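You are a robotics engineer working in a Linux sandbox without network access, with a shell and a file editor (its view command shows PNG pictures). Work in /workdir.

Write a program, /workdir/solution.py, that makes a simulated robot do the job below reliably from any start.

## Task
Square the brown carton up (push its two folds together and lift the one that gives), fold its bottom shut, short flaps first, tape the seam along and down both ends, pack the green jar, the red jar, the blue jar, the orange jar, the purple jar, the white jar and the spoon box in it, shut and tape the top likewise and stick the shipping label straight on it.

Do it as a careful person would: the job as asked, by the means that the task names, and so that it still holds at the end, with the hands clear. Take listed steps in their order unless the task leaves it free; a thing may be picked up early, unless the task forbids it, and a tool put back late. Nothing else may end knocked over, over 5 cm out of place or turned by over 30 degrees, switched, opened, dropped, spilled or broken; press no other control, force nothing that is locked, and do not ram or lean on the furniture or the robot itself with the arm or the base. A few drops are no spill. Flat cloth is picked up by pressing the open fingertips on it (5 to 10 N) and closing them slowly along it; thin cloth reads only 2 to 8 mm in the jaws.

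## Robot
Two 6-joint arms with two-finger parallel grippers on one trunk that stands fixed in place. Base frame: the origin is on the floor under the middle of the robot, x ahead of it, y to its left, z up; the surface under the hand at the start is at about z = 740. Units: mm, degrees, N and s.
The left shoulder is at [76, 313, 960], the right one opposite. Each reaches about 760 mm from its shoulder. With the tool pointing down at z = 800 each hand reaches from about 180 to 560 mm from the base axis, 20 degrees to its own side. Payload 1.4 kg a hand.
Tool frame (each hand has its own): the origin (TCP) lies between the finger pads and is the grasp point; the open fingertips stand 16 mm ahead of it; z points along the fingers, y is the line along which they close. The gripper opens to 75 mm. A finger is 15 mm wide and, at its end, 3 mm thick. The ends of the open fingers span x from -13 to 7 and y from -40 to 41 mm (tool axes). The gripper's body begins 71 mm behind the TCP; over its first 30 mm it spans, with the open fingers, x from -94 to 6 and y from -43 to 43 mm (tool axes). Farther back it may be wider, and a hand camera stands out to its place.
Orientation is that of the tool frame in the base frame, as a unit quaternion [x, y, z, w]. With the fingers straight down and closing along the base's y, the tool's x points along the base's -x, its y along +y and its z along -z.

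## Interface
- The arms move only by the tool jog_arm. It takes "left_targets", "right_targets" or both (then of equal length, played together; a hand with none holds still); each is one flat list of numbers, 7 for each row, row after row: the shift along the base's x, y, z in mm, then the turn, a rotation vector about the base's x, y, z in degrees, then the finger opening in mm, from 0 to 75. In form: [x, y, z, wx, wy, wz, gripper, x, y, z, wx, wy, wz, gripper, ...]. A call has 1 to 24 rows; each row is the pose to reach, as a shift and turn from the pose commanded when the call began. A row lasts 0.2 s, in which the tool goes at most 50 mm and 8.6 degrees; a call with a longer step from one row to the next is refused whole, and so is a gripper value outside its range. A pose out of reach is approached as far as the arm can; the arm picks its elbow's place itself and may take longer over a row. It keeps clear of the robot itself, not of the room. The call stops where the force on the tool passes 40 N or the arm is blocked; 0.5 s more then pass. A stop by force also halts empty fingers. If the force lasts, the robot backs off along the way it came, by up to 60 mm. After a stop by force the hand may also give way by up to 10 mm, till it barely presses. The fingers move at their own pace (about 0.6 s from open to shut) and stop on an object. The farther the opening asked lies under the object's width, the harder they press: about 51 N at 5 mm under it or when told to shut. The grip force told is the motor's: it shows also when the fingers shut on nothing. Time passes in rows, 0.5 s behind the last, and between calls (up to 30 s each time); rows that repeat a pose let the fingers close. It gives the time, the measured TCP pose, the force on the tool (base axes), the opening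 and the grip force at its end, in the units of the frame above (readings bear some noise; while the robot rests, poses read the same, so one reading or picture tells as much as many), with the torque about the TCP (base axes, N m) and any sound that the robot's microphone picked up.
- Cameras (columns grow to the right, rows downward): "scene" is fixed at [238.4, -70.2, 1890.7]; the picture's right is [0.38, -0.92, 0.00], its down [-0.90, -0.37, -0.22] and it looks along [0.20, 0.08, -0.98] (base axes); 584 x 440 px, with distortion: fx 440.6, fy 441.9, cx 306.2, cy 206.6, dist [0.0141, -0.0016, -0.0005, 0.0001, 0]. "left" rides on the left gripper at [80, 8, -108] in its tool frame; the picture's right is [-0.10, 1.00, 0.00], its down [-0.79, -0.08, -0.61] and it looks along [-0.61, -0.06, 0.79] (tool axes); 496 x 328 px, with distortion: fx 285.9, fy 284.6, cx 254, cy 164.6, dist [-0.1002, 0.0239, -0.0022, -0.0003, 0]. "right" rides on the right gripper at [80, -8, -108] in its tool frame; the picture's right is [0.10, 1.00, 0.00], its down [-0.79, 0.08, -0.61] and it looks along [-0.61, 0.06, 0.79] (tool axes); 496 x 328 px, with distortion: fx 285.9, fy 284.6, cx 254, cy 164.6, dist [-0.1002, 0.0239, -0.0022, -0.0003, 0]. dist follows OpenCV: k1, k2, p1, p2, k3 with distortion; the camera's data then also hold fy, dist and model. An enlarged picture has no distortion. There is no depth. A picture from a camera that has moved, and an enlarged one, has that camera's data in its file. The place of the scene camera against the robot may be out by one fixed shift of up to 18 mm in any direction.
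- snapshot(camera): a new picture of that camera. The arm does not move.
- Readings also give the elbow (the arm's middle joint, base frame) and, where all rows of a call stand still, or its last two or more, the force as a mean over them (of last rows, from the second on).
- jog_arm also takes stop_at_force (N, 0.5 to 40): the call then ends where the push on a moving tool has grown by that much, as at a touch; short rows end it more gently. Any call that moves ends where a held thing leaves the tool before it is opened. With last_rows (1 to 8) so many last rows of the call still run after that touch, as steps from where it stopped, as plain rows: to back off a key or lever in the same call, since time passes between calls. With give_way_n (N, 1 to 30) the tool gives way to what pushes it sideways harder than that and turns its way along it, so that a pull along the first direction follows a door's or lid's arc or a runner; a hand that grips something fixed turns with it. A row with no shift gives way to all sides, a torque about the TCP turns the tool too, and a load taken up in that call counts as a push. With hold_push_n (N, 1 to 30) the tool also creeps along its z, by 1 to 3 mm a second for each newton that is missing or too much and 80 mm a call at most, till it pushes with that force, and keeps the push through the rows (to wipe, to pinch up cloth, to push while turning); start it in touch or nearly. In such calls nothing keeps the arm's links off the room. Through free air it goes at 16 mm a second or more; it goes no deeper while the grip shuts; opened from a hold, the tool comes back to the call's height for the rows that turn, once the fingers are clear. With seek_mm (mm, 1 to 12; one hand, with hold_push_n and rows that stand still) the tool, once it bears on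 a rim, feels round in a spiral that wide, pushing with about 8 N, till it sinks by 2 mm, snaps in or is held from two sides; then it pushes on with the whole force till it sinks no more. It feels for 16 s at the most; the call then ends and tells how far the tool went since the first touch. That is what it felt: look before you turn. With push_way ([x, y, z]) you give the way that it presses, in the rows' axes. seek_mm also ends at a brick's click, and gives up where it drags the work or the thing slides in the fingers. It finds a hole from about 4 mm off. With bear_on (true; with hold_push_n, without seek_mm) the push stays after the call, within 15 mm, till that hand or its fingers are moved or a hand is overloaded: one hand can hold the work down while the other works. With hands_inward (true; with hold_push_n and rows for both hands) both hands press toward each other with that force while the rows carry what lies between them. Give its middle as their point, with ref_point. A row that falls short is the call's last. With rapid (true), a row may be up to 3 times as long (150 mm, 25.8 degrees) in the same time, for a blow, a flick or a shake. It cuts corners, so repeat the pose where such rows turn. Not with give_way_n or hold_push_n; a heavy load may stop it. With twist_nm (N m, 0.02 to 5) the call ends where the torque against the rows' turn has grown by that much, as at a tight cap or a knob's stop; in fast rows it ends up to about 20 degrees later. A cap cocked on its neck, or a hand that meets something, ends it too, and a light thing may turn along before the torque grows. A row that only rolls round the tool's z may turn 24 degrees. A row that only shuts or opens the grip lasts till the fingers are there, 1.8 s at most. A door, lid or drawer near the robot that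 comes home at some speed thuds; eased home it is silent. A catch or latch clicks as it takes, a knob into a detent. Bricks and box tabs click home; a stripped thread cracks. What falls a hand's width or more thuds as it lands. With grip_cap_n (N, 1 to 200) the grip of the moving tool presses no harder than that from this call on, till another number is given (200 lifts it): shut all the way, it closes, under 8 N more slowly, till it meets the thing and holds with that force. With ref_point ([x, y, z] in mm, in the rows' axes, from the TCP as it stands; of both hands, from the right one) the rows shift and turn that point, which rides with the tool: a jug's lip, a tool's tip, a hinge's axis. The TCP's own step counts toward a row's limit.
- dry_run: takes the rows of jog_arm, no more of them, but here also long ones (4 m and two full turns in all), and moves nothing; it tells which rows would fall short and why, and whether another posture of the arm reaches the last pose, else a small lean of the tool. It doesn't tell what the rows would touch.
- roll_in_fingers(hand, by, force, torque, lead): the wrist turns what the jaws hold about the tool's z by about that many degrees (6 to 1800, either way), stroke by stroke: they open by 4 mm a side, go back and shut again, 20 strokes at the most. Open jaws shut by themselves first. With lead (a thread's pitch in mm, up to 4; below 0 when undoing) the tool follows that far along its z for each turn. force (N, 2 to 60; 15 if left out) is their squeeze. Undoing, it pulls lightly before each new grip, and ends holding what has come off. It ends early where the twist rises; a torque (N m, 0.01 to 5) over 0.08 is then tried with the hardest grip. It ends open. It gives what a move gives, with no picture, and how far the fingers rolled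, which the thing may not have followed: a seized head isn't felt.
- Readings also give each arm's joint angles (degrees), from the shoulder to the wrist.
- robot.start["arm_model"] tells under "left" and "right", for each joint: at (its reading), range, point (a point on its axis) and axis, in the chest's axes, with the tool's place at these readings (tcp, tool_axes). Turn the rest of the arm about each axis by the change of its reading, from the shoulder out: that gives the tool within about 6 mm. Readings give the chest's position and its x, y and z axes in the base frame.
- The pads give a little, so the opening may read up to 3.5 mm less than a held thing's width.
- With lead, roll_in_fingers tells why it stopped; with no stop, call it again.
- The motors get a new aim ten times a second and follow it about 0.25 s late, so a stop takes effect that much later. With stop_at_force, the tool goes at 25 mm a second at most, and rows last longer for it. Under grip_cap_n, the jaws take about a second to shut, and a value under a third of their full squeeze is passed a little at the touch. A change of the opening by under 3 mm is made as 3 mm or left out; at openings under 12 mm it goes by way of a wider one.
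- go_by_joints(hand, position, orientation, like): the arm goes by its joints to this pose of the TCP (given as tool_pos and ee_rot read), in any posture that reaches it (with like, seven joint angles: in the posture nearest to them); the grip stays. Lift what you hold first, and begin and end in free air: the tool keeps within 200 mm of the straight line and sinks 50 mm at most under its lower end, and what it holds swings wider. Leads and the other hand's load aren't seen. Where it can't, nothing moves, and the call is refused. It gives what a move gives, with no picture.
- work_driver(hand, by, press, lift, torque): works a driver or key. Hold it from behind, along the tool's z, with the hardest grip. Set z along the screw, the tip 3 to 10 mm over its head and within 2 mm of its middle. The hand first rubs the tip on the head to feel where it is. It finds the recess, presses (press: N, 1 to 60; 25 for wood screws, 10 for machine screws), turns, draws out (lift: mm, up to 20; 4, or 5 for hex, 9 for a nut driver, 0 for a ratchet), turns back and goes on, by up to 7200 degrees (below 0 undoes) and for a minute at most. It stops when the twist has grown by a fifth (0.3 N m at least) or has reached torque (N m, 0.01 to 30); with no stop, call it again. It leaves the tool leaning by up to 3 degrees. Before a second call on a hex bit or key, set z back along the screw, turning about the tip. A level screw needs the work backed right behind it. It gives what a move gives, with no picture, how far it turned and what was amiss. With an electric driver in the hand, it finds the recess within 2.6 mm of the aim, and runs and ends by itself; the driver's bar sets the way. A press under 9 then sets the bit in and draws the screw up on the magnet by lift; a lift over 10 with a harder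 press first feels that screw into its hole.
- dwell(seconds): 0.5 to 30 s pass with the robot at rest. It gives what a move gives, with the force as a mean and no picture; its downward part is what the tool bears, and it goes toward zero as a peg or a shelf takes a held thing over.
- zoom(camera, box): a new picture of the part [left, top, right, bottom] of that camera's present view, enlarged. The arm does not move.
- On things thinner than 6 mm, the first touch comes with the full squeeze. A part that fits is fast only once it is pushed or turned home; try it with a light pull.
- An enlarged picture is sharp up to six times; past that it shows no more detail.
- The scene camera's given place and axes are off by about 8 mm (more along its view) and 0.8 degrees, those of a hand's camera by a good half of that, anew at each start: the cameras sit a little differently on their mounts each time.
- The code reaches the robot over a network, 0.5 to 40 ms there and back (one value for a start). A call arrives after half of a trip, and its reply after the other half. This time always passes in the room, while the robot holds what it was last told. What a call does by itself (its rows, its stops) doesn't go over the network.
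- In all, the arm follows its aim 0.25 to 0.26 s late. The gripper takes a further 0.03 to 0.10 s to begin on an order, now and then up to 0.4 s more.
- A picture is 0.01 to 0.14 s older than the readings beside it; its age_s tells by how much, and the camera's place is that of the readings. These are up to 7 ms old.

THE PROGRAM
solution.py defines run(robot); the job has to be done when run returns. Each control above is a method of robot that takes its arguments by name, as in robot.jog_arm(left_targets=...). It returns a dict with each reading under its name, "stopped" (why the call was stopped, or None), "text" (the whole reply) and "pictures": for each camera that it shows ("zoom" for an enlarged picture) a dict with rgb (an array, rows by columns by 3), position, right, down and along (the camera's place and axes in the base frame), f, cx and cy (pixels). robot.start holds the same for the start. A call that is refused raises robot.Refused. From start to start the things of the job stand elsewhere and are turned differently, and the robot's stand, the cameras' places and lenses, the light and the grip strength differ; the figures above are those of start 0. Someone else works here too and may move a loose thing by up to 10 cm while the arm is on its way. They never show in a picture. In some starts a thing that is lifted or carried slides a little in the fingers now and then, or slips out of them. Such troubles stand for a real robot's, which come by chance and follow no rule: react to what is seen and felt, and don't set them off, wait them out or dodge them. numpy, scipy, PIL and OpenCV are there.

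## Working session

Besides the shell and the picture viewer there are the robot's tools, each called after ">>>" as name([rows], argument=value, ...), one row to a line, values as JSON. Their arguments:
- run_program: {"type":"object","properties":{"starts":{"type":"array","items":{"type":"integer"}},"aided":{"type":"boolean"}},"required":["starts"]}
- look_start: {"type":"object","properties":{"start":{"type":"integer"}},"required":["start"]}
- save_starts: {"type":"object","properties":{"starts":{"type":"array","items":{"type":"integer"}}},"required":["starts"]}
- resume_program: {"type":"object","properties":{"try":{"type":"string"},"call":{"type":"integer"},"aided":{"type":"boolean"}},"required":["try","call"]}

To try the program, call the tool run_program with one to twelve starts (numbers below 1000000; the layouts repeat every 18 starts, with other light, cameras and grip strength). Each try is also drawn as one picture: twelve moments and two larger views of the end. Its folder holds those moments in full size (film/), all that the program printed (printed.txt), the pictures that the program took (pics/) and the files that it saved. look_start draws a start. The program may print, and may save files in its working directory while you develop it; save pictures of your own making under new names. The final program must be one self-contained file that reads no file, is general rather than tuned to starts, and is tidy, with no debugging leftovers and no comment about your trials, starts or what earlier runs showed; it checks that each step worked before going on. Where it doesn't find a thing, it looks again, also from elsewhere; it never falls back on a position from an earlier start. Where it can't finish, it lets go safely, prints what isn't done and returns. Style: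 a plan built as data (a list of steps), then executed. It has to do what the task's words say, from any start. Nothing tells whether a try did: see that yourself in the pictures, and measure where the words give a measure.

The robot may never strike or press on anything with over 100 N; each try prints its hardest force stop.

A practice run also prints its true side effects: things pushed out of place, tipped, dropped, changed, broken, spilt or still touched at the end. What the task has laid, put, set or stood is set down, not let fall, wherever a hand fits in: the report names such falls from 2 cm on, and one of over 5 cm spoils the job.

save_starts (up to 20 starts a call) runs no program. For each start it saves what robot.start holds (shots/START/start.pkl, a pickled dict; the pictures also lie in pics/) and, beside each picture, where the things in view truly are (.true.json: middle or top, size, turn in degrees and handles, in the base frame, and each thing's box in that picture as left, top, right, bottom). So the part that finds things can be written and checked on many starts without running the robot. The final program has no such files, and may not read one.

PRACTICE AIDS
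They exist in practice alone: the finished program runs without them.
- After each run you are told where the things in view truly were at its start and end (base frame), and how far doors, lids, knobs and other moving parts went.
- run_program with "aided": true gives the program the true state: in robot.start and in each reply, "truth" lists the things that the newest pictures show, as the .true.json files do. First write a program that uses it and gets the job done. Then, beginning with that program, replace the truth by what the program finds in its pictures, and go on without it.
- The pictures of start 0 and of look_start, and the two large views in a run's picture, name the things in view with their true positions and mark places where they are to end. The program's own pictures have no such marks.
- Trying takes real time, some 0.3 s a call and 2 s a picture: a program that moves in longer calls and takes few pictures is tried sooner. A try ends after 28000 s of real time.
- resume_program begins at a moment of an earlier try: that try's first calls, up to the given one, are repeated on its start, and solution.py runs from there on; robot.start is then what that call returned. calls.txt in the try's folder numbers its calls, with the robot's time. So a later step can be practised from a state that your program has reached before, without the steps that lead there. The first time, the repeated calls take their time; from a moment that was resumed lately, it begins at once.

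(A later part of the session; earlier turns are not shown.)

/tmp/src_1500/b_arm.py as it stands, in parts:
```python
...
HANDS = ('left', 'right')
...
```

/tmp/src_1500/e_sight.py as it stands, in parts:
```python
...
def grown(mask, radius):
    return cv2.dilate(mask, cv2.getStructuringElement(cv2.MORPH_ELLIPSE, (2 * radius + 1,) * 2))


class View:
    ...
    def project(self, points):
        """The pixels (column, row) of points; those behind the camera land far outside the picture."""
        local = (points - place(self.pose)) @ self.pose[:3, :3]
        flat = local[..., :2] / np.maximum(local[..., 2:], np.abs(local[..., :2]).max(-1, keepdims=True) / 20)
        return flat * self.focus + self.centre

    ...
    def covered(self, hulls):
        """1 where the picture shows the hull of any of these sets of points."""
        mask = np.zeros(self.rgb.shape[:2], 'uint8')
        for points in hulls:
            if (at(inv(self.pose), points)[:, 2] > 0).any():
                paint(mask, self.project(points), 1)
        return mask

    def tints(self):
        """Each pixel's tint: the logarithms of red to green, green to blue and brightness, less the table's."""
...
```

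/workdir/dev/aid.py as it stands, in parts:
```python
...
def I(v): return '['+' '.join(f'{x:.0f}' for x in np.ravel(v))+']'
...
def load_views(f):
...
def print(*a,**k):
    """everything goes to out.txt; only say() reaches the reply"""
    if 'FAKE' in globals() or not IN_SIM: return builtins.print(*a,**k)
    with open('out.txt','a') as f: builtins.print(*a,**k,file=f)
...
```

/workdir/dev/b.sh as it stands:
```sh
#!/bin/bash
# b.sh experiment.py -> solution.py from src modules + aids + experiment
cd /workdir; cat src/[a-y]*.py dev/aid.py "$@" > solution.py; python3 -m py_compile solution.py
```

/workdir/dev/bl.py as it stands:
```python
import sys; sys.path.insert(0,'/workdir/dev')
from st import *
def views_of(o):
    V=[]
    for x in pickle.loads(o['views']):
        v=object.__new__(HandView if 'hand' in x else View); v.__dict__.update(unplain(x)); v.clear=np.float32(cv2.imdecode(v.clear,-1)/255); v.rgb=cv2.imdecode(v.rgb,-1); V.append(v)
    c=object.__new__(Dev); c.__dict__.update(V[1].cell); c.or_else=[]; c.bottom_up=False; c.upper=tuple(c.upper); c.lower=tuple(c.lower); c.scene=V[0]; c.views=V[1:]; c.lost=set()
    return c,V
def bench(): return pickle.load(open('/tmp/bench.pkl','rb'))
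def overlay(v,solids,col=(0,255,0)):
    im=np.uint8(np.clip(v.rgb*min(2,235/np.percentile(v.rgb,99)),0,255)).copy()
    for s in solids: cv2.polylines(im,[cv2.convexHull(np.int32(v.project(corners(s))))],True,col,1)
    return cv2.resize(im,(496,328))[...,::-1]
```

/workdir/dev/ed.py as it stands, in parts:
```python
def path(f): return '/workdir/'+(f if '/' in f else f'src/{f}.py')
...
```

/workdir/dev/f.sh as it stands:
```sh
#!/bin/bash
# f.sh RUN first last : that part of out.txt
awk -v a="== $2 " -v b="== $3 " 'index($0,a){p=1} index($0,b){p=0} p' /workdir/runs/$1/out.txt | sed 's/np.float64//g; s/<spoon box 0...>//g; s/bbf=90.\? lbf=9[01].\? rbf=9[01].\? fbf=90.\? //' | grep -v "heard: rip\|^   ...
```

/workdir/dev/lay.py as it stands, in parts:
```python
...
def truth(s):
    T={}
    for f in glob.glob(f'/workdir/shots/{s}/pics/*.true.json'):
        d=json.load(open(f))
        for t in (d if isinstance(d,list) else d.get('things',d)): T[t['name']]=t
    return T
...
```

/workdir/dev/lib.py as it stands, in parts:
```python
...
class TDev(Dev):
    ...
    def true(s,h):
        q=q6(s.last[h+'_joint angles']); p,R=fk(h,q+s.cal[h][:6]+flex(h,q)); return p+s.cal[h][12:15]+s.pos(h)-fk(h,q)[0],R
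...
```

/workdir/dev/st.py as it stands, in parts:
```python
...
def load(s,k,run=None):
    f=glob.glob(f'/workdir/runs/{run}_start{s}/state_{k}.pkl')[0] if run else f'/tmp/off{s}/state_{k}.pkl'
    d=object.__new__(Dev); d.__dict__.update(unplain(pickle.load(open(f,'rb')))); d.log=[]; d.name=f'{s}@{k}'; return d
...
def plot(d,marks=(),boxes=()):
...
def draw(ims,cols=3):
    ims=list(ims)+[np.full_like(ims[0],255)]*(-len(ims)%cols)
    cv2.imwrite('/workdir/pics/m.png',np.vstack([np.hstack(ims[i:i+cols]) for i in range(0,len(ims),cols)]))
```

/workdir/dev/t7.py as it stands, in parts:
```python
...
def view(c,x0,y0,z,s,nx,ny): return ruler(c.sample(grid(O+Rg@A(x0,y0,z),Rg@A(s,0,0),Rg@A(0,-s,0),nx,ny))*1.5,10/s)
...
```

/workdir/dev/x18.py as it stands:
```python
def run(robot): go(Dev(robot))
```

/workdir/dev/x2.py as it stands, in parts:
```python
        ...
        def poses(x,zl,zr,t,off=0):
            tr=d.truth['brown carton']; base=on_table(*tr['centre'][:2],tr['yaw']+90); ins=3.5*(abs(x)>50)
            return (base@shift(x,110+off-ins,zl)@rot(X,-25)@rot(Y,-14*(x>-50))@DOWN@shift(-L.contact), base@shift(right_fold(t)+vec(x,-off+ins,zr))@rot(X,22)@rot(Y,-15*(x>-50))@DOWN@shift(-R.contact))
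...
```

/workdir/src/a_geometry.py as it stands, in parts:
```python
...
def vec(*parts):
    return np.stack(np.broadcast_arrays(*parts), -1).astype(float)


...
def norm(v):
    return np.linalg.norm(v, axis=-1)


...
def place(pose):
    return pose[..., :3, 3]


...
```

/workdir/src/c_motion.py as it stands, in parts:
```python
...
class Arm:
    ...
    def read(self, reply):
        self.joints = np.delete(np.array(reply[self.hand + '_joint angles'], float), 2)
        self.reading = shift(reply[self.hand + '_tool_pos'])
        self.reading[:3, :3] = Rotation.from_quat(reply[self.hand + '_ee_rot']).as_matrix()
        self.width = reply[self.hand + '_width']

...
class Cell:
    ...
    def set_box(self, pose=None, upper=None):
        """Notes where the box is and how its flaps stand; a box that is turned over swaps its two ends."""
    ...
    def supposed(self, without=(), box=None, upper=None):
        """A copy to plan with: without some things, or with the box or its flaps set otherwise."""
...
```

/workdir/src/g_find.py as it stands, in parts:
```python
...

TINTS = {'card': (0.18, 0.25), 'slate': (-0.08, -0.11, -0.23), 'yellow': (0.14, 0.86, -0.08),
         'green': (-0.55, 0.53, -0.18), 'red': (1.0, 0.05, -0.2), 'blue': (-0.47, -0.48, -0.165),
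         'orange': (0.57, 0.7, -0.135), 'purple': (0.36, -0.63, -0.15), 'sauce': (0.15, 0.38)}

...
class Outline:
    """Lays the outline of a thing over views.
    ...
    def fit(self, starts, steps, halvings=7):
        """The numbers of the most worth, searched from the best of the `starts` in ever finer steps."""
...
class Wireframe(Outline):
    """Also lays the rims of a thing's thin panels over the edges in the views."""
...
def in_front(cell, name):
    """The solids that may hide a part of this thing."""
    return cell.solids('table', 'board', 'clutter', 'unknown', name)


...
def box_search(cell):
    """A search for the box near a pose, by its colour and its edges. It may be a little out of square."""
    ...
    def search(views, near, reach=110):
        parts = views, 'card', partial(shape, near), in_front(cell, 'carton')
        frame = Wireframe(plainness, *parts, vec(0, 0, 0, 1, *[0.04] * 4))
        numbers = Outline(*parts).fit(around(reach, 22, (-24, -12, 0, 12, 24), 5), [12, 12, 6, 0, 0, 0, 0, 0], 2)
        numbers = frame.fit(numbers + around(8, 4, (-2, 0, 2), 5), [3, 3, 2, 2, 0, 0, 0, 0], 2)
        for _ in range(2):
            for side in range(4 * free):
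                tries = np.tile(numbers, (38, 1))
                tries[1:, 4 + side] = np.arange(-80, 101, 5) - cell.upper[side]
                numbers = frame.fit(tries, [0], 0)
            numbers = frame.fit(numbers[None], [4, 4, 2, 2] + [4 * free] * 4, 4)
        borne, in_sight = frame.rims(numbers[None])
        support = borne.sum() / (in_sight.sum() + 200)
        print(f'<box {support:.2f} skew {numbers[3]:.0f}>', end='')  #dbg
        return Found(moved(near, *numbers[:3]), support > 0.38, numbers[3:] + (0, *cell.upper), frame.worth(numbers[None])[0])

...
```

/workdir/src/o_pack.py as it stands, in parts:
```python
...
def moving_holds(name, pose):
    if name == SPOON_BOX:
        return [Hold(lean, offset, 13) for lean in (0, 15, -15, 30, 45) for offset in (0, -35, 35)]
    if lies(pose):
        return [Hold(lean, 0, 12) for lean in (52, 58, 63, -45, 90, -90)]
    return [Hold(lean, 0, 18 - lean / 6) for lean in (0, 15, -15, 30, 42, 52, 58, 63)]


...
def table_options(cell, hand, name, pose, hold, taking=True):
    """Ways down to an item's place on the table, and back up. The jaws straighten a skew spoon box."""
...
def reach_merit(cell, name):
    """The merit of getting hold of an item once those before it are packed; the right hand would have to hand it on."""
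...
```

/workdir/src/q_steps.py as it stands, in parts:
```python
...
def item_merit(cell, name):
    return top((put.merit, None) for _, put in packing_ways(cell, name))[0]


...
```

```bash
cd /workdir; cat > dev/brun.py <<'E'
"""brun.py variant : box_search on the bench, with the recorded and with a wrong expectation"""
import sys,os; os.environ['OMP_NUM_THREADS']=os.environ['OPENBLAS_NUM_THREADS']='1'; sys.path.insert(0,'/workdir/dev')
from bl import *
cv2.setNumThreads(1); S.print=lambda *a,**k:None
exec(open(f'/tmp/var_{sys.argv[1]}.py').read(),S.__dict__)
res=[]; step=int(sys.argv[2]) if len(sys.argv)>2 else 1
for k,f in list(enumerate(sorted(glob.glob('/tmp/bench/*.pkl'))))[::step]:
    o=pickle.load(open(f,'rb')); c,V=views_of(o); true=o['true']; exp=np.where(np.isnan(true),c.upper,true); rng=np.random.default_rng(k)
    up=np.where(np.abs(exp-c.upper)>20,exp,c.upper); wrong=k%2
    if wrong:
        s=rng.integers(4); up[s]=(4 if true[s]<-25 else -50 if s%2==0 else 49) if true[s]<25 else (0 if true[s]<70 else 45)
        if s%2==0 and np.nanmax(true[1::2])>25: up[s]=c.upper[s]
    c.set_box(upper=up); r=S.box_search(c)(V[1:],c.box); e=np.nan_to_num(r.more[1:]-true)
    res.append((k,o['run'],o['n'],wrong,up,true,r.more[1:],r.sure,r.pose))
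pickle.dump(res,open(f'/tmp/res_{sys.argv[1]}.pkl','wb'))
bad=[r for r in res if np.nanmax(np.abs(np.r_[r[6]-r[5],0]))>14]
print(sys.argv[1],len(res),'bad right-prior',sum(not r[3] for r in bad),'bad wrong-prior',sum(r[3] for r in bad),'unsure',sum(not r[7] for r in res))
for r in bad: print('  ',r[0],r[1][4:],r[2],r[3],I(r[4]),I(r[5]),I(r[6]))
E
echo "" > /tmp/var_base.py
cat > /tmp/var_a.py <<'E'
def likeness2(tints,least):
    wanted=np.float32(TINTS['card']); tints=tints[...,:2]; strength = tints @ wanted / (wanted @ wanted); aside = norm(tints - strength[..., None] * wanted) / norm(wanted)
    return np.clip(4 * np.min([strength - least, 2.3 - strength, 0.5 * strength + 0.1 - aside], 0), -1, 1)
_i=Wireframe.__init__
def init(self,plainness,views,colour,shape,masks,*more):
    _i(self,plainness,views,colour,shape,masks,*more)
    self.likeness=[np.float32(likeness2(view.tints(),LEAST) * view.clear * (1 - grown(view.covered(map(corners, masks)), 3))) for view in views]
Wireframe.__init__=init; LEAST=0.5
E
(time python3 dev/brun.py base) > /tmp/o1.txt 2>&1 & (python3 dev/brun.py a) > /tmp/o2.txt 2>&1; wait; cat /tmp/o1.txt /tmp/o2.txt
```

```text
/workdir/dev/brun.py:12: RuntimeWarning: All-NaN slice encountered
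  if s%2==0 and np.nanmax(true[1::2])>25: up[s]=c.upper[s]
base 316 bad right-prior 6 bad wrong-prior 27 unsure 18
   5 start19 555 1 [-50 0 4 0] [-51 1 -49 0] [-51 -1 -6 2]
   23 start22 590 1 [4 0 -50 0] [-50 1 -50 0] [10 0 -51 2]
   33 start27 666 1 [-50 0 -50 49] [-50 -1 -50 -0] [-42 1 -45 54]
   47 start30 303 1 [-50 0 0 0] [1 0 1 1] [-30 0 6 5]
   57 start30 843 1 [-50 0 4 0] [11 -1 -11 -1] [-14 -2 2 0]
   71 start32 308 1 [88 0 88 49] [90 0 90 0] [91 -31 90 28]
   73 start32 487 1 [88 90 88 45] [90 90 90 90] [90 97 87 73]
   89 start23 282 1 [0 0 0 49] [0 0 0 0] [0 26 -0 32]
   97 start23 642 1 [4 0 -50 0] [-50 -1 -50 -2] [8 -2 -52 -1]
   151 start34 294 1 [88 0 45 0] [89 0 90 0] [88 0 46 -2]
   175 start36 700 1 [-50 0 4 0] [-50 -1 -49 1] [-50 1 0 0]
   186 start54 515 0 [-50 0 -50 0] [-50 1 -50 1] [6 1 -50 2]
   187 start54 529 1 [-50 0 4 0] [-50 1 -50 1] [-24 0 -1 3]
   188 start54 546 0 [-50 0 -50 0] [-53 1 -53 1] [6 1 -53 2]
   189 start54 560 1 [-53 49 -50 0] [-53 1 -53 1] [-6 -0 -53 2]
   190 start54 577 0 [-50 0 -50 0] [-55 1 -55 1] [6 0 -54 2]
   191 start54 591 1 [4 0 -50 0] [-55 1 -55 1] [-5 -0 -53 2]
   192 start54 608 0 [-50 0 -50 0] [-55 1 -56 1] [6 1 -54 2]
   193 start54 622 1 [-55 0 4 0] [-55 1 -56 1] [-29 0 2 2]
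   194 start54 639 0 [-50 0 -50 0] [-56 1 -56 1] [6 2 -56 2]
   195 start54 653 1 [-56 49 -50 0] [-56 1 -56 1] [-6 0 -56 2]
   196 start54 670 0 [-50 0 -50 0] [-56 1 -56 1] [6 1 -55 2]
   197 start56 282 1 [0 0 0 49] [1 0 2 1] [-0 -40 -2 32]
   217 start59 504 1 [0 0 -50 0] [0 1 -0 -0] [26 0 -30 0]
   229 start61 343 1 [88 0 45 0] [90 0 90 0] [89 -1 48 -0]
   245 start62 296 1 [0 0 0 49] [-0 0 -0 0] [-0 -47 -2 34]
   265 start66 708 1 [-50 0 4 0] [-49 -2 -50 -0] [-69 -2 -9 -0]
   275 start69 354 1 [45 0 88 15] [90 -2 89 -2] [36 -3 88 -0]
   287 start70 277 1 [0 0 0 49] [-0 0 -0 0] [-2 -31 -2 25]
   291 start70 490 1 [4 0 -50 0] [-50 1 -51 1] [4 0 -52 1]
   293 start70 550 1 [4 0 -50 0] [-50 -1 -50 -2] [26 -2 -52 -2]
   295 start70 643 1 [4 0 -50 0] [-50 -1 -50 -2] [20 -1 -51 -2]
   307 start71 722 1 [-50 0 -50 49] [-49 -2 -49 -1] [-78 -0 -56 44]

real	5m56.896s
user	5m49.809s
sys	0m2.426s
/workdir/dev/brun.py:12: RuntimeWarning: All-NaN slice encountered
  if s%2==0 and np.nanmax(true[1::2])>25: up[s]=c.upper[s]
a 316 bad right-prior 0 bad wrong-prior 20 unsure 15
   5 start19 555 1 [-50 0 4 0] [-51 1 -49 0] [-72 1 -8 0]
   33 start27 666 1 [-50 0 -50 49] [-50 -1 -50 -0] [-43 2 -46 54]
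   47 start30 303 1 [-50 0 0 0] [1 0 1 1] [-24 1 2 5]
   57 start30 843 1 [-50 0 4 0] [11 -1 -11 -1] [-14 -2 3 0]
   71 start32 308 1 [88 0 88 49] [90 0 90 0] [91 -31 89 27]
   73 start32 487 1 [88 90 88 45] [90 90 90 90] [92 97 87 74]
   89 start23 282 1 [0 0 0 49] [0 0 0 0] [2 -39 -2 30]
   175 start36 700 1 [-50 0 4 0] [-50 -1 -49 1] [-66 1 -0 0]
   187 start54 529 1 [-50 0 4 0] [-50 1 -50 1] [-28 0 1 1]
   191 start54 591 1 [4 0 -50 0] [-55 1 -55 1] [-5 -0 -53 2]
   193 start54 622 1 [-55 0 4 0] [-55 1 -56 1] [-30 0 2 1]
   197 start56 282 1 [0 0 0 49] [1 0 2 1] [-0 -40 -2 32]
   217 start59 504 1 [0 0 -50 0] [0 1 -0 -0] [22 0 -42 0]
   229 start61 343 1 [88 0 45 0] [90 0 90 0] [88 -0 48 -1]
   245 start62 296 1 [0 0 0 49] [-0 0 -0 0] [-0 -48 -2 34]
   265 start66 708 1 [-50 0 4 0] [-49 -2 -50 -0] [-68 -2 -12 -1]
   267 start66 804 1 [-34 0 45 0] [-34 nan nan -1] [-77 0 -4 1]
   275 start69 354 1 [45 0 88 15] [90 -2 89 -2] [36 -3 88 -0]
   287 start70 277 1 [0 0 0 49] [-0 0 -0 0] [-2 -36 -2 29]
   307 start71 722 1 [-50 0 -50 49] [-49 -2 -49 -1] [-76 -0 -56 44]
```

```bash
cd /workdir; cat > /tmp/e.py <<'E'
import sys; sys.path.insert(0,'/workdir/dev'); from ed import *
sub('g_find',"""TINTS = {'card': (0.18, 0.25), 'slate': (-0.08, -0.11, -0.23), 'yellow': (0.14, 0.86, -0.08),
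         'green': (-0.55, 0.53, -0.18), 'red': (1.0, 0.05, -0.2), 'blue': (-0.47, -0.48, -0.165),
         'orange': (0.57, 0.7, -0.135), 'purple': (0.36, -0.63, -0.15), 'sauce': (0.15, 0.38)}""",
"""TINTS = {'card': (0.18, 0.25), 'card in glare': (0.18, 0.25), 'slate': (-0.08, -0.11, -0.23), 'sauce': (0.15, 0.38),
         'yellow': (0.14, 0.86, -0.08), 'green': (-0.55, 0.53, -0.18), 'red': (1.0, 0.05, -0.2),
         'blue': (-0.47, -0.48, -0.165), 'orange': (0.57, 0.7, -0.135), 'purple': (0.36, -0.63, -0.15)}""")
sub('g_find',"""        parts = views, 'card', partial(shape, near), in_front(cell, 'carton')
        frame = Wireframe(plainness, *parts, vec(0, 0, 0, 1, *[0.04] * 4))
        numbers = Outline(*parts).fit(""","""        parts = partial(shape, near), in_front(cell, 'carton')
        patch = Outline(views, 'card', *parts)
        frame = Wireframe(plainness, views, 'card in glare', *parts, vec(0, 0, 0, 1, *[0.04] * 4))
        numbers = patch.fit(""")
E
python3 /tmp/e.py; dev/b.sh dev/x18.py; cat > /tmp/a.py <<'E'
import sys; sys.path.insert(0,'/workdir/dev')
from bl import *
S.print=lambda *a,**k:None
R=pickle.load(open('/tmp/res_a.pkl','rb')); F=sorted(glob.glob('/tmp/bench/*.pkl'))
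for r in R:
    if np.nanmax(np.abs(np.r_[r[6]-r[5],0]))>14:
        o=pickle.load(open(F[r[0]],'rb')); c,V=views_of(o); true=o['true']; out=[]
        for up in (r[4],np.where(np.isnan(true),c.upper,true)):
            c.set_box(upper=up); out.append(box_search(c)(V[1:],c.box))
        print(r[0],I(r[4]),I(true),[round(x.agreement) for x in out],round(out[1].agreement/out[0].agreement,2),out[0].sure,I(place(out[0].pose-out[1].pose)))
E
python3 /tmp/a.py
```

```text
5 [-50 0 4 0] [-51 1 -49 0] [3756, 4618] 1.23 False [0 -46 0]
33 [-50 0 -50 49] [-50 -1 -50 -0] [1753, 3440] 1.96 False [32 -24 0]
47 [-50 0 0 0] [1 0 1 1] [3044, 3536] 1.16 True [4 -18 0]
57 [-50 0 4 0] [11 -1 -11 -1] [2367, 2840] 1.2 True [6 -18 0]
71 [88 0 88 49] [90 0 90 0] [2237, 3408] 1.52 False [39 0 0]
73 [88 90 88 45] [90 90 90 90] [1921, 1942] 1.01 True [0 -1 0]
89 [0 0 0 49] [0 0 0 0] [2022, 2821] 1.4 True [48 1 0]
175 [-50 0 4 0] [-50 -1 -49 1] [3823, 4795] 1.25 False [-0 -45 0]
187 [-50 0 4 0] [-50 1 -50 1] [3014, 3738] 1.24 True [3 -30 0]
191 [4 0 -50 0] [-55 1 -55 1] [3623, 3760] 1.04 True [0 -2 0]
193 [-55 0 4 0] [-55 1 -56 1] [3010, 3774] 1.25 True [4 -32 0]
197 [0 0 0 49] [1 0 2 1] [2248, 2870] 1.28 True [48 0 0]
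217 [0 0 -50 0] [0 1 -0 -0] [3350, 4073] 1.22 True [-0 46 0]
229 [88 0 45 0] [90 0 90 0] [4272, 4390] 1.03 True [-0 2 0]
245 [0 0 0 49] [-0 0 -0 0] [1844, 2620] 1.42 True [54 -0 0]
265 [-50 0 4 0] [-49 -2 -50 -0] [2957, 3833] 1.3 False [-1 -35 0]
267 [-34 0 45 0] [-34 nan nan -1] [1799, 2385] 1.33 False [4 -22 0]
275 [45 0 88 15] [90 -2 89 -2] [3439, 3530] 1.03 True [1 0 0]
287 [0 0 0 49] [-0 0 -0 0] [2103, 2878] 1.37 True [43 -0 0]
307 [-50 0 -50 49] [-49 -2 -49 -1] [1412, 3283] 2.32 False [54 -79 0]
```

```bash
cd /workdir; grep -h "item check above\|^watch\|watch " runs/06[3-8]_start*/out.txt | sed 's/<[^>]*>//g; s/.*item check above/above/; s/.*watch/watch/' | sort | uniq -c | sort -rn | head -50; W=200 dev/f.sh 068_start70 12 13 | head -30
```

```text
      7 above False [155. 155.   0.]
      4 above True [-21. -50.   0.]
      1 watch spoon box [-72 -0 0]
      1 watch spoon box [-22 -7 0]
      1 watch spoon box [-22 -5 0]
      1 watch spoon box [-22 -4 0]
      1 watch red jar [11 -64 0]
      1 watch purple jar [-25 94 0]
      1 watch blue jar [74 -16 0]
      1 above True [0.2 6.  0. ]
      1 above True [-21. -51.   0.]
      1 above True [-20. -50.   0.]
      1 above True [ 1.7 -4.1  0. ]
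      1 above True [ 0. -6.  0.]
      1 above False [5. 1. 0.]
      1 above False [-4. 10.  0.]
      1 above False [-27. -67.   0.]
      1 above False [-19.  -4.   0.]
      1 above False [-12. -23.   0.]
      1 above False [-1. -1.  0.]
      1 above False [ 98. -83.   0.]
      1 above False [ 60. 114.   0.]
      1 above False [ 4. -2.  0.]
      1 above False [ -9. -20.   0.]
      1 above False [ -7. -11.   0.]
      1 above False [  0. -32.   0.]
== 12 pack the orange jar [call 604 t=1115 real 1304 cpu 137 mem 281]
move orange jar left Hold(lean=52, offset=0, depth=9.333333333333334) 2.15 2.21 [401 271 792]
item check above True [-20. -50.   0.]
pack the orange jar: the orange jar has been moved
     lw=90 rw=90? ltf=-50 rtf=-50? [512 -10 787] y-88 t90
<box 0.53 skew -1>seen [20 0 -52 -2]   box [434 -14 789] [92] err [0 0 -2] yaw -0.3     lw=90 rw=90 ltf=-50 rtf=-50 [512 -10 787] y-88 t90
move orange jar left Hold(lean=52, offset=0, depth=9.333333333333334) 2.15 2.21 [401 271 792]
item check above True [-21. -50.   0.]
pack the orange jar: the orange jar has been moved
     lw=90 rw=90? ltf=-50 rtf=-50? [512 -10 787] y-88 t90
<box 0.53 skew -0>seen [20 -1 -51 -2]   box [434 -16 789] [92] err [2 -0 -2] yaw -0.3     lw=90 rw=90 ltf=-50 rtf=-50 [512 -10 787] y-88 t90
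move orange jar left Hold(lean=52, offset=0, depth=9.333333333333334) 2.15 2.21 [401 271 792]
item check above True [-21. -50.   0.]
pack the orange jar: the orange jar has been moved
     lw=90 rw=90? ltf=-50 rtf=-50? [512 -10 787] y-88 t90
<box 0.53 skew -1>seen [20 -1 -51 -1]   box [434 -16 789] [92] err [1 -0 -2] yaw -0.3     lw=90 rw=90 ltf=-50 rtf=-50 [512 -10 787] y-88 t90
move orange jar left Hold(lean=52, offset=0, depth=9.333333333333334) 2.15 2.21 [401 271 792]
item check above True [-21. -50.   0.]
pack the orange jar: the orange jar has been moved
     lw=90 rw=90? ltf=-50 rtf=-50? [512 -10 787] y-88 t90
<box 0.52 skew -1>seen [22 -2 -51 -0]   box [434 -14 789] [92] err [0 -0 -2] yaw -0.3     lw=90 rw=90 ltf=-50 rtf=-50 [512 -10 787] y-88 t90
move orange jar left Hold(lean=52, offset=0, depth=9.333333333333334) 2.14 2.21 [401 271 792]
item check above True [-21. -51.   0.]
pack the orange jar: the orange jar has been moved
     lw=90 rw=90? ltf=-50 rtf=-50? [512 -10 787] y-88 t90
<box 0.52 skew -0>seen [20 -1 -52 -1]   box [434 -14 789] [92] err [0 -0 -2] yaw -0.3     lw=90 rw=90 ltf=-50 rtf=-50 [512 -10 787] y-88 t90
move orange jar left Hold(lean=52, offset=0, depth=9.333333333333334) 2.15 2.21 [401 271 792]
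item check above True [-21. -50.   0.]
pack the orange jar: the orange jar has been moved
     lw=90 rw=90? ltf=-50 rtf=-50? [512 -10 787] y-88 t90
```

```bash
cd /workdir; cat > /tmp/a.py <<'E'
import sys; sys.path.insert(0,'/workdir/dev')
from bl import *
V=[v for v in load_views('runs/068_start70/views.pkl') if 603<v.n<618 and not hasattr(v,'hand')]
ims=[]
for v in V[:3]:
    p=v.cell['poses']['orange jar']; print(v.n,I(place(p)),{k:I(t['centre']) for k,t in v.truth.items() if 'jar' in k or 'spoon' in k})
    u=np.int32(v.project(place(p)+56*Z)); u2=np.int32(v.project(place(p)+vec(-21,-50,56)))
    im=np.uint8(v.rgb*(0.6+0.4*v.clear[...,None])); im=cv2.resize(im[u[1]-50:u[1]+50,u[0]-70:u[0]+70],None,fx=4,fy=4,interpolation=cv2.INTER_CUBIC)
    cv2.circle(im,(280,200),3,(0,255,0),-1); cv2.circle(im,tuple((np.array([280,200])+4*(u2-u)).tolist()),3,(255,0,255),-1); ims.append(im[...,::-1])
draw(ims)
E
python3 /tmp/a.py
```

```text
610 [690 118 740] {'orange jar': '[689 119 768]', 'purple jar': '[772 160 768]', 'red jar': '[469 61 775]', 'white jar': '[506 267 768]', 'spoon box': '[660 228 756]', 'blue jar': '[407 12 774]', 'green jar': '[407 73 775]'}
616 [690 118 740] {'orange jar': '[689 119 768]', 'purple jar': '[772 160 768]', 'red jar': '[469 61 775]', 'white jar': '[506 267 768]', 'spoon box': '[660 228 756]', 'blue jar': '[407 12 774]', 'green jar': '[407 73 775]'}
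```

View /workdir/pics/m.png

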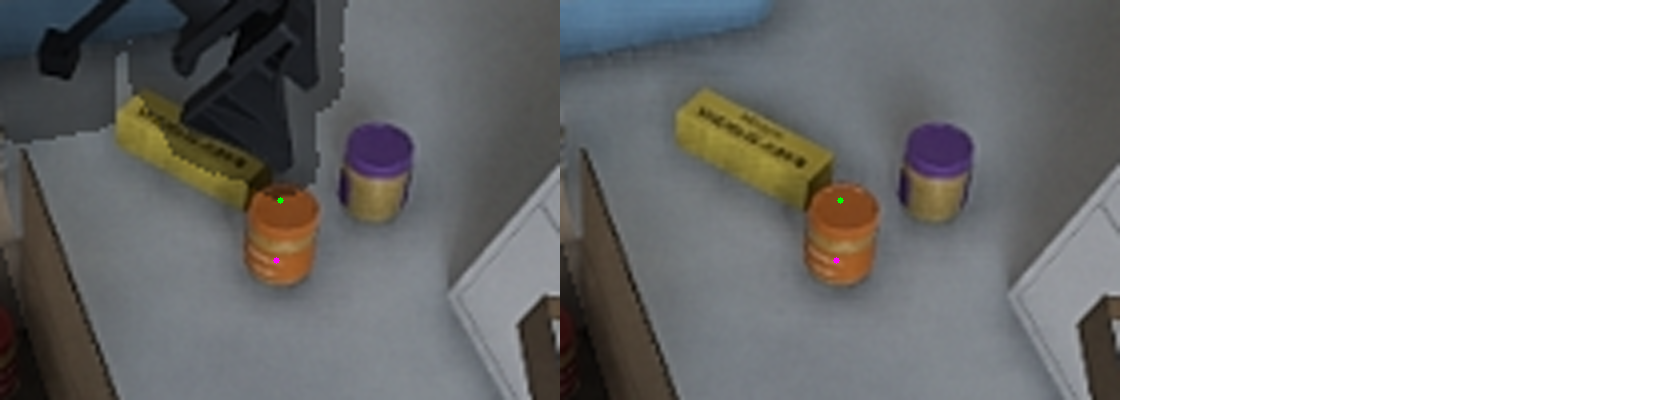

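```bash
cd /workdir; W=200 dev/f.sh 068_start69 7 12 | head -90
```

```text
== 7 turn it right side up [call 493 t=924 real 1102 cpu 187 mem 264]
stand 1.0 1.0
stand -inf -inf
carry [420 -100 860] [106] {'left': 3, 'right': 1} [(1.48), (2.18)]
strayed 0 [498] carried |L p[494 -78 903] e[-5 1 -3] F[-8.9 -3.3  1.7] w0 |R p[349 -120 910] e[6 4 6] F[5.6 1.6 3.3] w0
     lw=88? rw=88? [342 -117 881] y-74 t91
[500] carried |L p[494 -79 887] e[-5 1 -1] F[-5.6 -3.8  4. ] w0 |R p[349 -120 894] e[6 4 7] F[11.4  2.3 -2.4] w0
     lw=88? rw=88? [342 -118 865] y-74 t91
<box 0.35 skew 2><box 0.42 skew 2>seen [90 90 90 90]   box [419 -102 860] [106] err [5 -2 0] yaw 0.5     lw=88? rw=88 [340 -119 861] y-74 t90
stand 1.57 2.03
carry [420 -60 860] [98] {'left': 0, 'right': 2} [(2.23), (2.22)]
strayed 0 [526] carried |L p[403 52 907] e[-3 -2 3] F[  2.3 -12.   -1.7] w0 |R p[435 -167 908] e[-3 7 4] F[-2.   7.1  1.1] w0
     lw=88 rw=88 [339 -67 880] y-82 t90
[528] carried |L p[404 53 889] e[-2 -2 3] F[  2.7 -12.9  -2.1] w0 |R p[435 -168 890] e[-3 6 4] F[-1.5  8.1  0.3] w0
     lw=88 rw=88 [339 -67 862] y-82 t90
<box 0.35 skew 2><box 0.48 skew 2>seen [90 90 90 90]   box [422 -60 860] [98] err [5 0 0] yaw 0.0     lw=88? rw=88 [340 -67 861] y-82 t90
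stand 1.0 1.94
carry [420 -60 818] [98] {'left': 0, 'right': 2} [(2.17), (1.99)]
strayed 0 [554] carried |L p[384 49 893] e[1 -1 -0] F[ 1.2 -8.6  0.7] w0 |R p[416 -171 898] e[1 7 3] F[-1.3  8.6 -0.1] w0
     lw=88 rw=88 [397 -60 929] y-82 t168
[556] carried |L p[395 51 863] e[1 -1 3] F[  1.5 -10.   -0.1] w0 |R p[425 -169 867] e[-1 7 5] F[-1.5  9.3 -1.5] w0
     lw=88 rw=88 [413 -58 897] y-82 t178
<box 0.48 skew 2><box 0.37 skew -2><box 0.33 skew -3>seen [90 90 90 90]   box [422 -60 818] [98] err [3 -0 2] yaw -1.2     lw=88? rw=88 [418 -57 895] y-81 t180
stand 1.0 1.29
carry [420 -60 789] [98] {'left': 0, 'right': 2} [(2.14), (1.4)]
strayed 0 [574] carried |L p[394 52 856] e[2 -1 1] F[  0.6 -10.6  -0.3] w0 |R p[423 -168 861] e[-2 8 5] F[-1.   7.9  0. ] w0
     lw=88 rw=88 [438 -54 897] y-83 t179
[576] carried |L p[404 53 825] e[0 -2 4] F[  1.3 -12.3  -2. ] w0 |R p[433 -168 829] e[-4 7 7] F[-1.3  9.6 -2.3] w0
     lw=88 rw=88 [439 -53 895] y-83 t180
<box 0.37 skew 0><box 0.56 skew 2><box 0.53 skew -2>seen [90 90 90 90]   box [444 -54 819] [98] err [2 -0 1] yaw -0.5     lw=88? rw=88 [440 -52 895] y-82 t180
turn it right side up: the carton did not tip over as it should
     lw=88? rw=88 [440 -52 895] y-82 t180
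<box 0.43 skew 2>seen [90 90 90 90]   box [446 -55 819] [98] err [4 -0 0] yaw -0.5     lw=88? rw=88 [440 -52 895] y-82 t180
stand 1.0 1.29
carry [420 -60 789] [98] {'left': 0, 'right': 2} [(2.15), (1.41)]
strayed 0 [608] carried |L p[396 51 855] e[4 -2 0] F[  0.5 -10.5  -0. ] w0 |R p[422 -169 860] e[-3 7 4] F[-0.8  8.6 -0.3] w0
     lw=88 rw=88 [482 -47 836] y-83 t101
[610] carried |L p[407 52 822] e[3 -2 2] F[  0.8 -11.3  -0.6] w0 |R p[434 -168 826] e[-3 6 5] F[-1.1  9.7 -1.7] w0
     lw=88 rw=88 [490 -47 791] y-83 t91
<box 0.61 skew -1><box 0.44 skew -1><box 0.41 skew 3>seen [4 1 -4 0]   box [418 -55 789] [98] err [-1 0 -2] yaw 1.0     lw=88? rw=88 [489 -46 787] y-83 t90
== 8 spread the short top flaps [call 623 t=1233 real 1410 cpu 260 mem 264]
flaps [(2.02), (2.0)]
strayed 0     before lw=88 rw=88 [489 -46 787] y-83 t90
[627] pushed |L p[393 107 827] e[-3 -1 -1] F[-0.1  0.3 -0.6] w0 |R p[443 -215 825] e[1 3 -1] F[ 0.1 -0.6 -2.5] w0
     lw=88 rw=88 ltf=-96 rtf=-95 [487 -38 787] y-83 t90
<box 0.64 skew -2>seen [-52 0 -51 2]   box [417 -51 789] [97] err [3 -0 -2] yaw 0.3     lw=88? rw=88 ltf=-51 rtf=-51 [487 -39 787] y-83 t90
== 9 pack the green jar [call 640 t=1272 real 1444 cpu 267 mem 264]
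move green jar left Hold(lean=52, offset=0, depth=9.333333333333334) 1.96 1.51 [601 246 792]
item check above False [ 4. -2.  0.]
[651] held lifted [-0 -1 25] t0 w 46.0
[654] held carried [2 1 25] t0 w 46.0
[656] down |L p[611 256 784] e[1 2 2] F[-0.5 -0.3 -0.1] w46
pack green jar Hold(lean=24, offset=0, depth=10) 1.84 1.57
item check True [ 0. -1.  0.]
[671] held lifted [-0 0 29] t0 w 45.6
strayed 0 [675] held carried [0 -1 28] t0 w 45.6
[677] down |L p[381 30 787] e[1 0 2] F[ 0.2 -0.7 -2.8] w46
<box 0.64 skew -2>seen [-50 -1 -52 0]   box [412 -48 789] [98] err [2 0 -2] yaw 1.0     lw=88? rw=88 ltf=-51 rtf=-50 [482 -36 787] y-83 t90
   packed g[85 21 28]t0 seen [84 22]
== 10 pack the red jar [call 689 t=1375 real 1539 cpu 279 mem 264]
pack red jar Hold(lean=8, offset=0, depth=10) 2.22 1.55
item check True [ 2. -1.  0.]
[701] held lifted [-1 1 28] t0 w 45.2
strayed 0 [705] held carried [-2 1 28] t9 w 45.2
[707] down |L p[431 40 791] e[3 -2 3] F[-0.   0.6 -2.6] w45
<box 0.64 skew -2>seen [-51 -2 -52 -0]   box [406 -32 789] [99] err [4 1 -2] yaw 0.3     lw=88? rw=88 ltf=-51 rtf=-50 [476 -17 787] y-81 t90
   packed g[86 20 28]t0 r[70 -38 28]t0 seen [84 22] [70 -39]
== 11 pack the blue jar [call 719 t=1430 real 1588 cpu 284 mem 264]
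pack the blue jar: the blue jar is out of reach
     lw=88? rw=88 ltf=-51 rtf=-50 [476 -17 787] y-81 t90
<box 0.61 skew -3>seen [-50 -1 -50 -0]   box [406 -32 789] [100] err [3 0 -2] yaw 0.5     lw=88? rw=88 ltf=-51 rtf=-50 [476 -17 787] y-81 t90
move orange jar left Hold(lean=0, offset=0, depth=18.0) 2.13 2.17 [355 250 786]
item check True [2. 0. 0.]
[749] held lifted [1 1 27] t0 w 45.6
[752] held carried [-1 1 27] t0 w 45.6
[754] down |L p[355 251 771] e[0 1 1] F[-0.2 -0.3 -2.5] w46
pack the blue jar: the blue jar is out of reach
     lw=88? rw=88 ltf=-51 rtf=-50 [476 -17 787] y-81 t90
<box 0.61 skew -2>seen [-50 -2 -51 -0]   box [406 -32 789] [100] err [3 0 -2] yaw 0.5     lw=88? rw=88 ltf=-51 rtf=-50 [476 -17 787] y-81 t90
pack the blue jar: the blue jar is out of reach
     lw=88? rw=88 ltf=-51 rtf=-50 [476 -17 787] y-81 t90
<box 0.60 skew -2>seen [-50 -2 -51 -0]   box [406 -32 789] [100] err [3 0 -2] yaw 0.8     lw=88? rw=88 ltf=-51 rtf=-50 [476 -17 787] y-81 t90
pack the blue jar: the blue jar is out of reach
     lw=88? rw=88 ltf=-51 rtf=-50 [476 -17 787] y-81 t90
<box 0.61 skew -1>seen [-50 -2 -51 -0]   box [406 -32 789] [100] err [3 0 -2] yaw 1.0     lw=88? rw=88 ltf=-51 rtf=-50 [476 -17 787] y-81 t90
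pack the blue jar: the blue jar is out of reach
     lw=88? rw=88 ltf=-51 rtf=-50 [476 -17 787] y-81 t90
<box 0.61 skew -2>seen [-50 -2 -51 -0]   box [406 -32 789] [100] err [3 -0 -2] yaw 0.8     lw=88? rw=88 ltf=-51 rtf=-50 [476 -17 787] y-81 t90
pack the blue jar: the blue jar is out of reach
     lw=88? rw=88 ltf=-51 rtf=-50 [476 -17 787] y-81 t90
```

```bash
cd /workdir; grep -A1 "blue jar is out" runs/068_start69/out.txt | head -6; cat > /tmp/a.py <<'E'
import sys; sys.path.insert(0,'/workdir/dev')
from st import *
d=load(69,11,'068'); n='blue jar'
print(I(place(d.poses[n])), reach_merit(d,n), reach_merit(d.supposed(['carton']),n), item_merit(d,n))
for h in HANDS:
    print(h,[(hold.lean,[round(o.merit,2) for o in table_options(d,h,n,d.poses[n],hold)[:1]]) for hold in moving_holds(n,d.poses[n])])
draw([plot(load(69,k,'068')) for k in (7,8,9,10,11)])
E
python3 /tmp/a.py
```

```text
pack the blue jar: the blue jar is out of reach
   at expect:27 < move_item:2542 < pack_item:2580 < pack:2941 < attempt:3037 [723]
--
pack the blue jar: the blue jar is out of reach
   at expect:27 < move_item:2542 < make_room:2750 < move_box:2801 < stand_box:2818 < pack:2938 < attempt:3037 [765]
--
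[369 118 740] 1.6188561562823676 2.0 1.3668495263917415
left [(0, []), (15, []), (-15, [np.float64(0.62)]), (30, []), (42, []), (52, []), (58, []), (63, [])]
right [(0, []), (15, []), (-15, []), (30, []), (42, []), (52, []), (58, []), (63, [])]
```

View /workdir/pics/m.png

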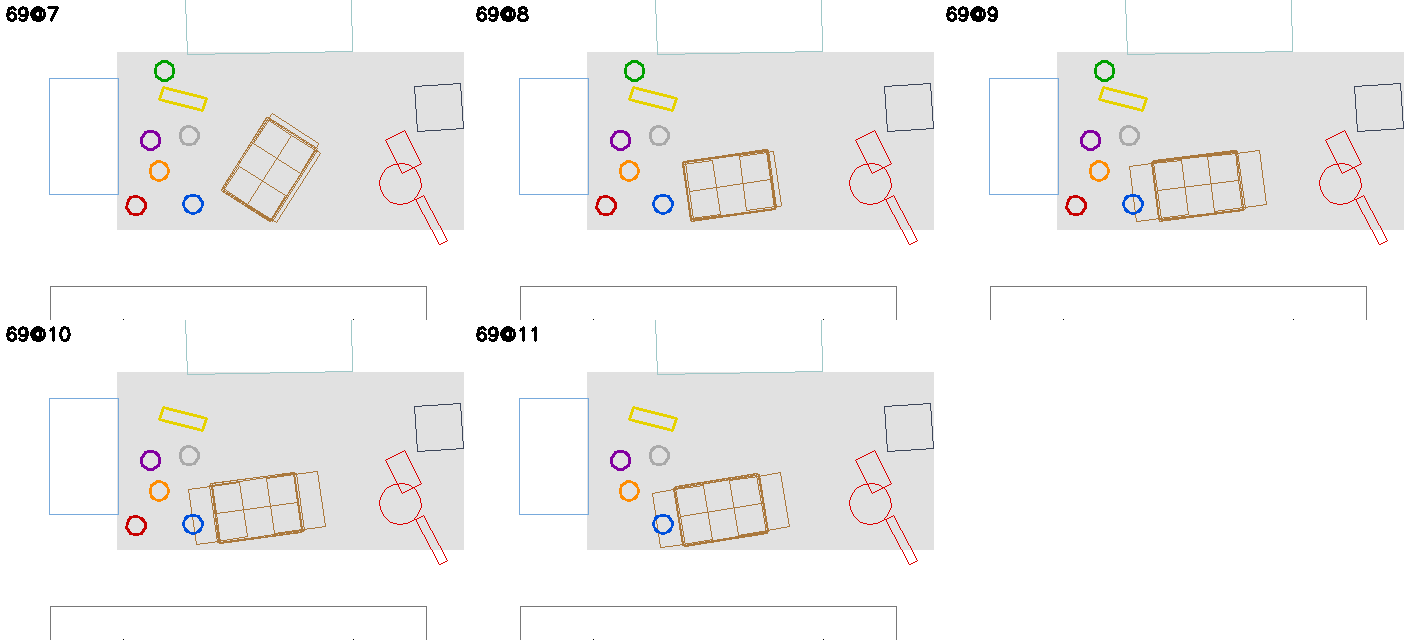

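```bash
cd /workdir; for s in 56 61 62 66 59 71; do W=200 dev/f.sh 068_start$s 16 17 | head -14; done
```

```text
== 16 raise the short top flaps [call 848 t=1627 real 1742 cpu 208 mem 285]
flaps [(1.93), (1.93)]
strayed 21     before lw=92 rw=92 ltf=-50 rtf=-78 [470 62 787] y-81 t90
[852] pushed |L p[386 120 875] e[-2 1 -2] F[ 1.2 -4.4 -3.2] w0 |R p[405 -36 877] e[-4 1 1] F[ 0.4  3.2 -2.5] w0
     lw=92 rw=92 ltf=53 rtf=-26 [469 74 787] y-81 t90
<box 0.59 skew 2>seen [9 -2 -31 0]   box [395 64 789] [99] err [-1 0 -2] yaw -0.3     lw=92 rw=92? ltf=10 rtf=-30 [469 74 787] y-81 t90
raise the short top flaps: the flaps did not go as far as they should
     lw=92 rw=92? ltf=10 rtf=-30 [469 74 787] y-81 t90
<box 0.61 skew 1>seen [12 -2 -32 -0]   box [396 66 789] [99] err [-3 -0 -2] yaw -0.1     lw=92 rw=92? ltf=10 rtf=-30 [469 74 787] y-81 t90
flaps [(2.03), (2.03)]
strayed 0     before lw=92 rw=92 ltf=10 rtf=-30 [469 74 787] y-81 t90
[883] pushed |L p[384 142 875] e[-0 -0 -0] F[ 0.3 -2.7 -2.3] w0 |R p[409 -9 876] e[0 1 0] F[-0.6  0.8 -1. ] w0
     lw=92 rw=92 ltf=38 rtf=39 [469 74 787] y-81 t90
<box 0.57 skew 2>seen [12 -4 4 1]   box [398 67 789] [99] err [-4 -3 -2] yaw -0.3     lw=92 rw=92? ltf=10 rtf=6? [469 74 787] y-81 t90
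== 16 raise the short top flaps [call 797 t=1524 real 1763 cpu 236 mem 293]
flaps [(1.92), (1.93)]
strayed 0     before lw=91 rw=91 ltf=-50 rtf=-70 [426 -27 787] y-80 t90
[801] pushed |L p[339 59 876] e[0 0 1] F[ 0.2 -6.5 -5.6] w0 |R p[353 -95 876] e[-5 1 -1] F[ 0.2  0.2 -0.1] w0
     lw=91 rw=91 ltf=26 rtf=-50 [426 -27 787] y-80 t90
<box 0.45 skew 1>seen [-10 0 -24 0]   box [346 -56 789] [101] err [22 -3 -2] yaw 0.0     lw=91? rw=91 ltf=6? rtf=-50 [426 -27 787] y-80 t90
raise the short top flaps: the flaps did not go as far as they should
     lw=91? rw=91 ltf=6? rtf=-50 [426 -27 787] y-80 t90
<box 0.44 skew 2>seen [-10 -0 -28 0]   box [346 -54 789] [101] err [20 -3 -2] yaw 0.5     lw=91? rw=91? ltf=6 rtf=-50 [426 -27 787] y-80 t90
flaps [(2.05), (2.04)]
strayed 0     before lw=91 rw=91 ltf=6 rtf=-50 [426 -27 787] y-80 t90
[832] pushed |L p[331 25 874] e[-0 2 -2] F[ 0.3 -3.4 -1.9] w0 |R p[361 -126 877] e[-1 4 1] F[ 0.   0.6 -0.2] w0
     lw=91 rw=91 ltf=50 rtf=22 [426 -27 787] y-80 t90
<box 0.66 skew 1>seen [10 -2 2 0]   box [341 -30 789] [101] err [-3 -3 -2] yaw 0.3     lw=91? rw=91 ltf=9? rtf=5 [426 -27 787] y-80 t90
== 16 raise the short top flaps [call 780 t=1489 real 1592 cpu 175 mem 280]
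flaps [(1.93), (1.93)]
strayed 5     before lw=90 rw=90 ltf=-49 rtf=-70 [425 -33 787] y-89 t90
[784] pushed |L p[356 59 878] e[-2 -2 1] F[ 0.6 -2.4 -2.3] w0 |R p[353 -96 877] e[-3 1 0] F[ 0.9  3.  -2.5] w0
     lw=90 rw=90 ltf=27 rtf=-50 [425 -33 787] y-89 t90
<box 0.62 skew -0>seen [4 -2 -49 -0]   box [352 -32 789] [92] err [0 -1 -2] yaw 0.1     lw=90? rw=90 ltf=6 rtf=-50 [425 -33 787] y-89 t90
raise the short top flaps: the flaps did not go as far as they should
     lw=90? rw=90 ltf=6 rtf=-50 [425 -33 787] y-89 t90
<box 0.61 skew 0>seen [6 -1 -50 0]   box [352 -32 789] [92] err [0 -1 -2] yaw 0.1     lw=90? rw=90 ltf=6 rtf=-50 [425 -33 787] y-89 t90
flaps [(1.93), (1.93)]
strayed 0     before lw=90 rw=90 ltf=6 rtf=-50 [425 -33 787] y-89 t90
[815] pushed |L p[350 47 876] e[-1 -0 -1] F[ 0.5 -3.3 -3.4] w0 |R p[354 -110 878] e[-2 1 1] F[ 0.8  4.7 -4.7] w0
     lw=90 rw=90 ltf=38 rtf=36 [425 -33 787] y-89 t90
<box 0.60 skew 0>seen [5 -3 4 0]   box [354 -30 789] [92] err [-1 -3 -2] yaw 0.1     lw=90? rw=90 ltf=6 rtf=6 [425 -33 787] y-89 t90
== 16 raise the short top flaps [call 792 t=1487 real 1575 cpu 164 mem 290]
flaps [(1.93), (1.93)]
strayed 0     before lw=89 rw=89 ltf=-80 rtf=-71 [429 -29 787] y-89 t90
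[796] pushed |L p[351 58 877] e[-3 -1 0] F[ 0.2 -2.1 -2.1] w0 |R p[346 -98 877] e[-4 0 0] F[ 1.2  4.8 -3.6] w0
     lw=89 rw=89 ltf=-30 rtf=-50 [426 -46 787] y-88 t90
<box 0.38 skew -4><box 0.63 skew -0>seen [-34 -1 -52 -0]   box [344 -52 789] [92] err [1 -1 -2] yaw 0.3     lw=89? rw=89 ltf=-34 rtf=-50 [426 -46 787] y-88 t90
raise the short top flaps: the flaps did not go as far as they should
     lw=89? rw=89 ltf=-34 rtf=-50 [426 -46 787] y-88 t90
<box 0.66 skew -1>seen [-34 -2 -54 0]   box [346 -52 789] [92] err [2 -3 -2] yaw 0.3     lw=89? rw=89 ltf=-34 rtf=-50 [426 -46 787] y-88 t90
flaps [(1.92), (1.92)]
strayed 0     before lw=89 rw=89 ltf=-34 rtf=-50 [426 -46 787] y-88 t90
[835] pushed |L p[344 26 877] e[-1 -1 -0] F[-0.3 -1.3 -1.6] w0 |R p[346 -130 879] e[-4 1 2] F[ 1.4  7.3 -6.5] w0
     lw=89 rw=89 ltf=38 rtf=37 [426 -46 787] y-88 t90
<box 0.60 skew 0>seen [7 -2 10 -2]   box [344 -52 789] [92] err [2 -0 -2] yaw 0.1     lw=89? rw=89 ltf=6 rtf=6 [426 -46 787] y-88 t90
== 16 raise the short top flaps [call 879 t=1652 real 1793 cpu 178 mem 272]
flaps [(1.93), (1.93)]
strayed 0     before lw=91 rw=91 ltf=-50 rtf=-50 [459 -53 787] y-90 t90
[883] pushed |L p[386 31 877] e[-2 -0 -0] F[ 0.3 -2.9 -3.1] w0 |R p[388 -126 875] e[0 -0 0] F[ 0.7  4.3 -3.6] w0
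     lw=91 rw=91 ltf=37 rtf=38 [459 -53 787] y-90 t90
<box 0.58 skew 1>seen [6 -2 8 -0]   box [388 -48 789] [91] err [-0 -1 -2] yaw 0.4     lw=91? rw=91 ltf=6 rtf=6 [459 -53 787] y-90 t90
== 16 raise the short top flaps [call 758 t=1427 real 1662 cpu 213 mem 282]
flaps [(1.93), (1.93)]
strayed 0     before lw=89 rw=89 ltf=-49 rtf=-49 [453 26 787] y-82 t90
[762] pushed |L p[370 85 877] e[-1 -0 0] F[ 0.8 -4.  -3.8] w0 |R p[391 -70 877] e[-2 1 0] F[-0.   4.7 -4.2] w0
     lw=89 rw=89 ltf=38 rtf=37 [453 26 787] y-82 t90
<box 0.58 skew -1>seen [6 -3 4 -1]   box [382 6 789] [98] err [4 0 -2] yaw 0.4     lw=89 rw=89? ltf=6 rtf=6 [453 26 787] y-82 t90
```

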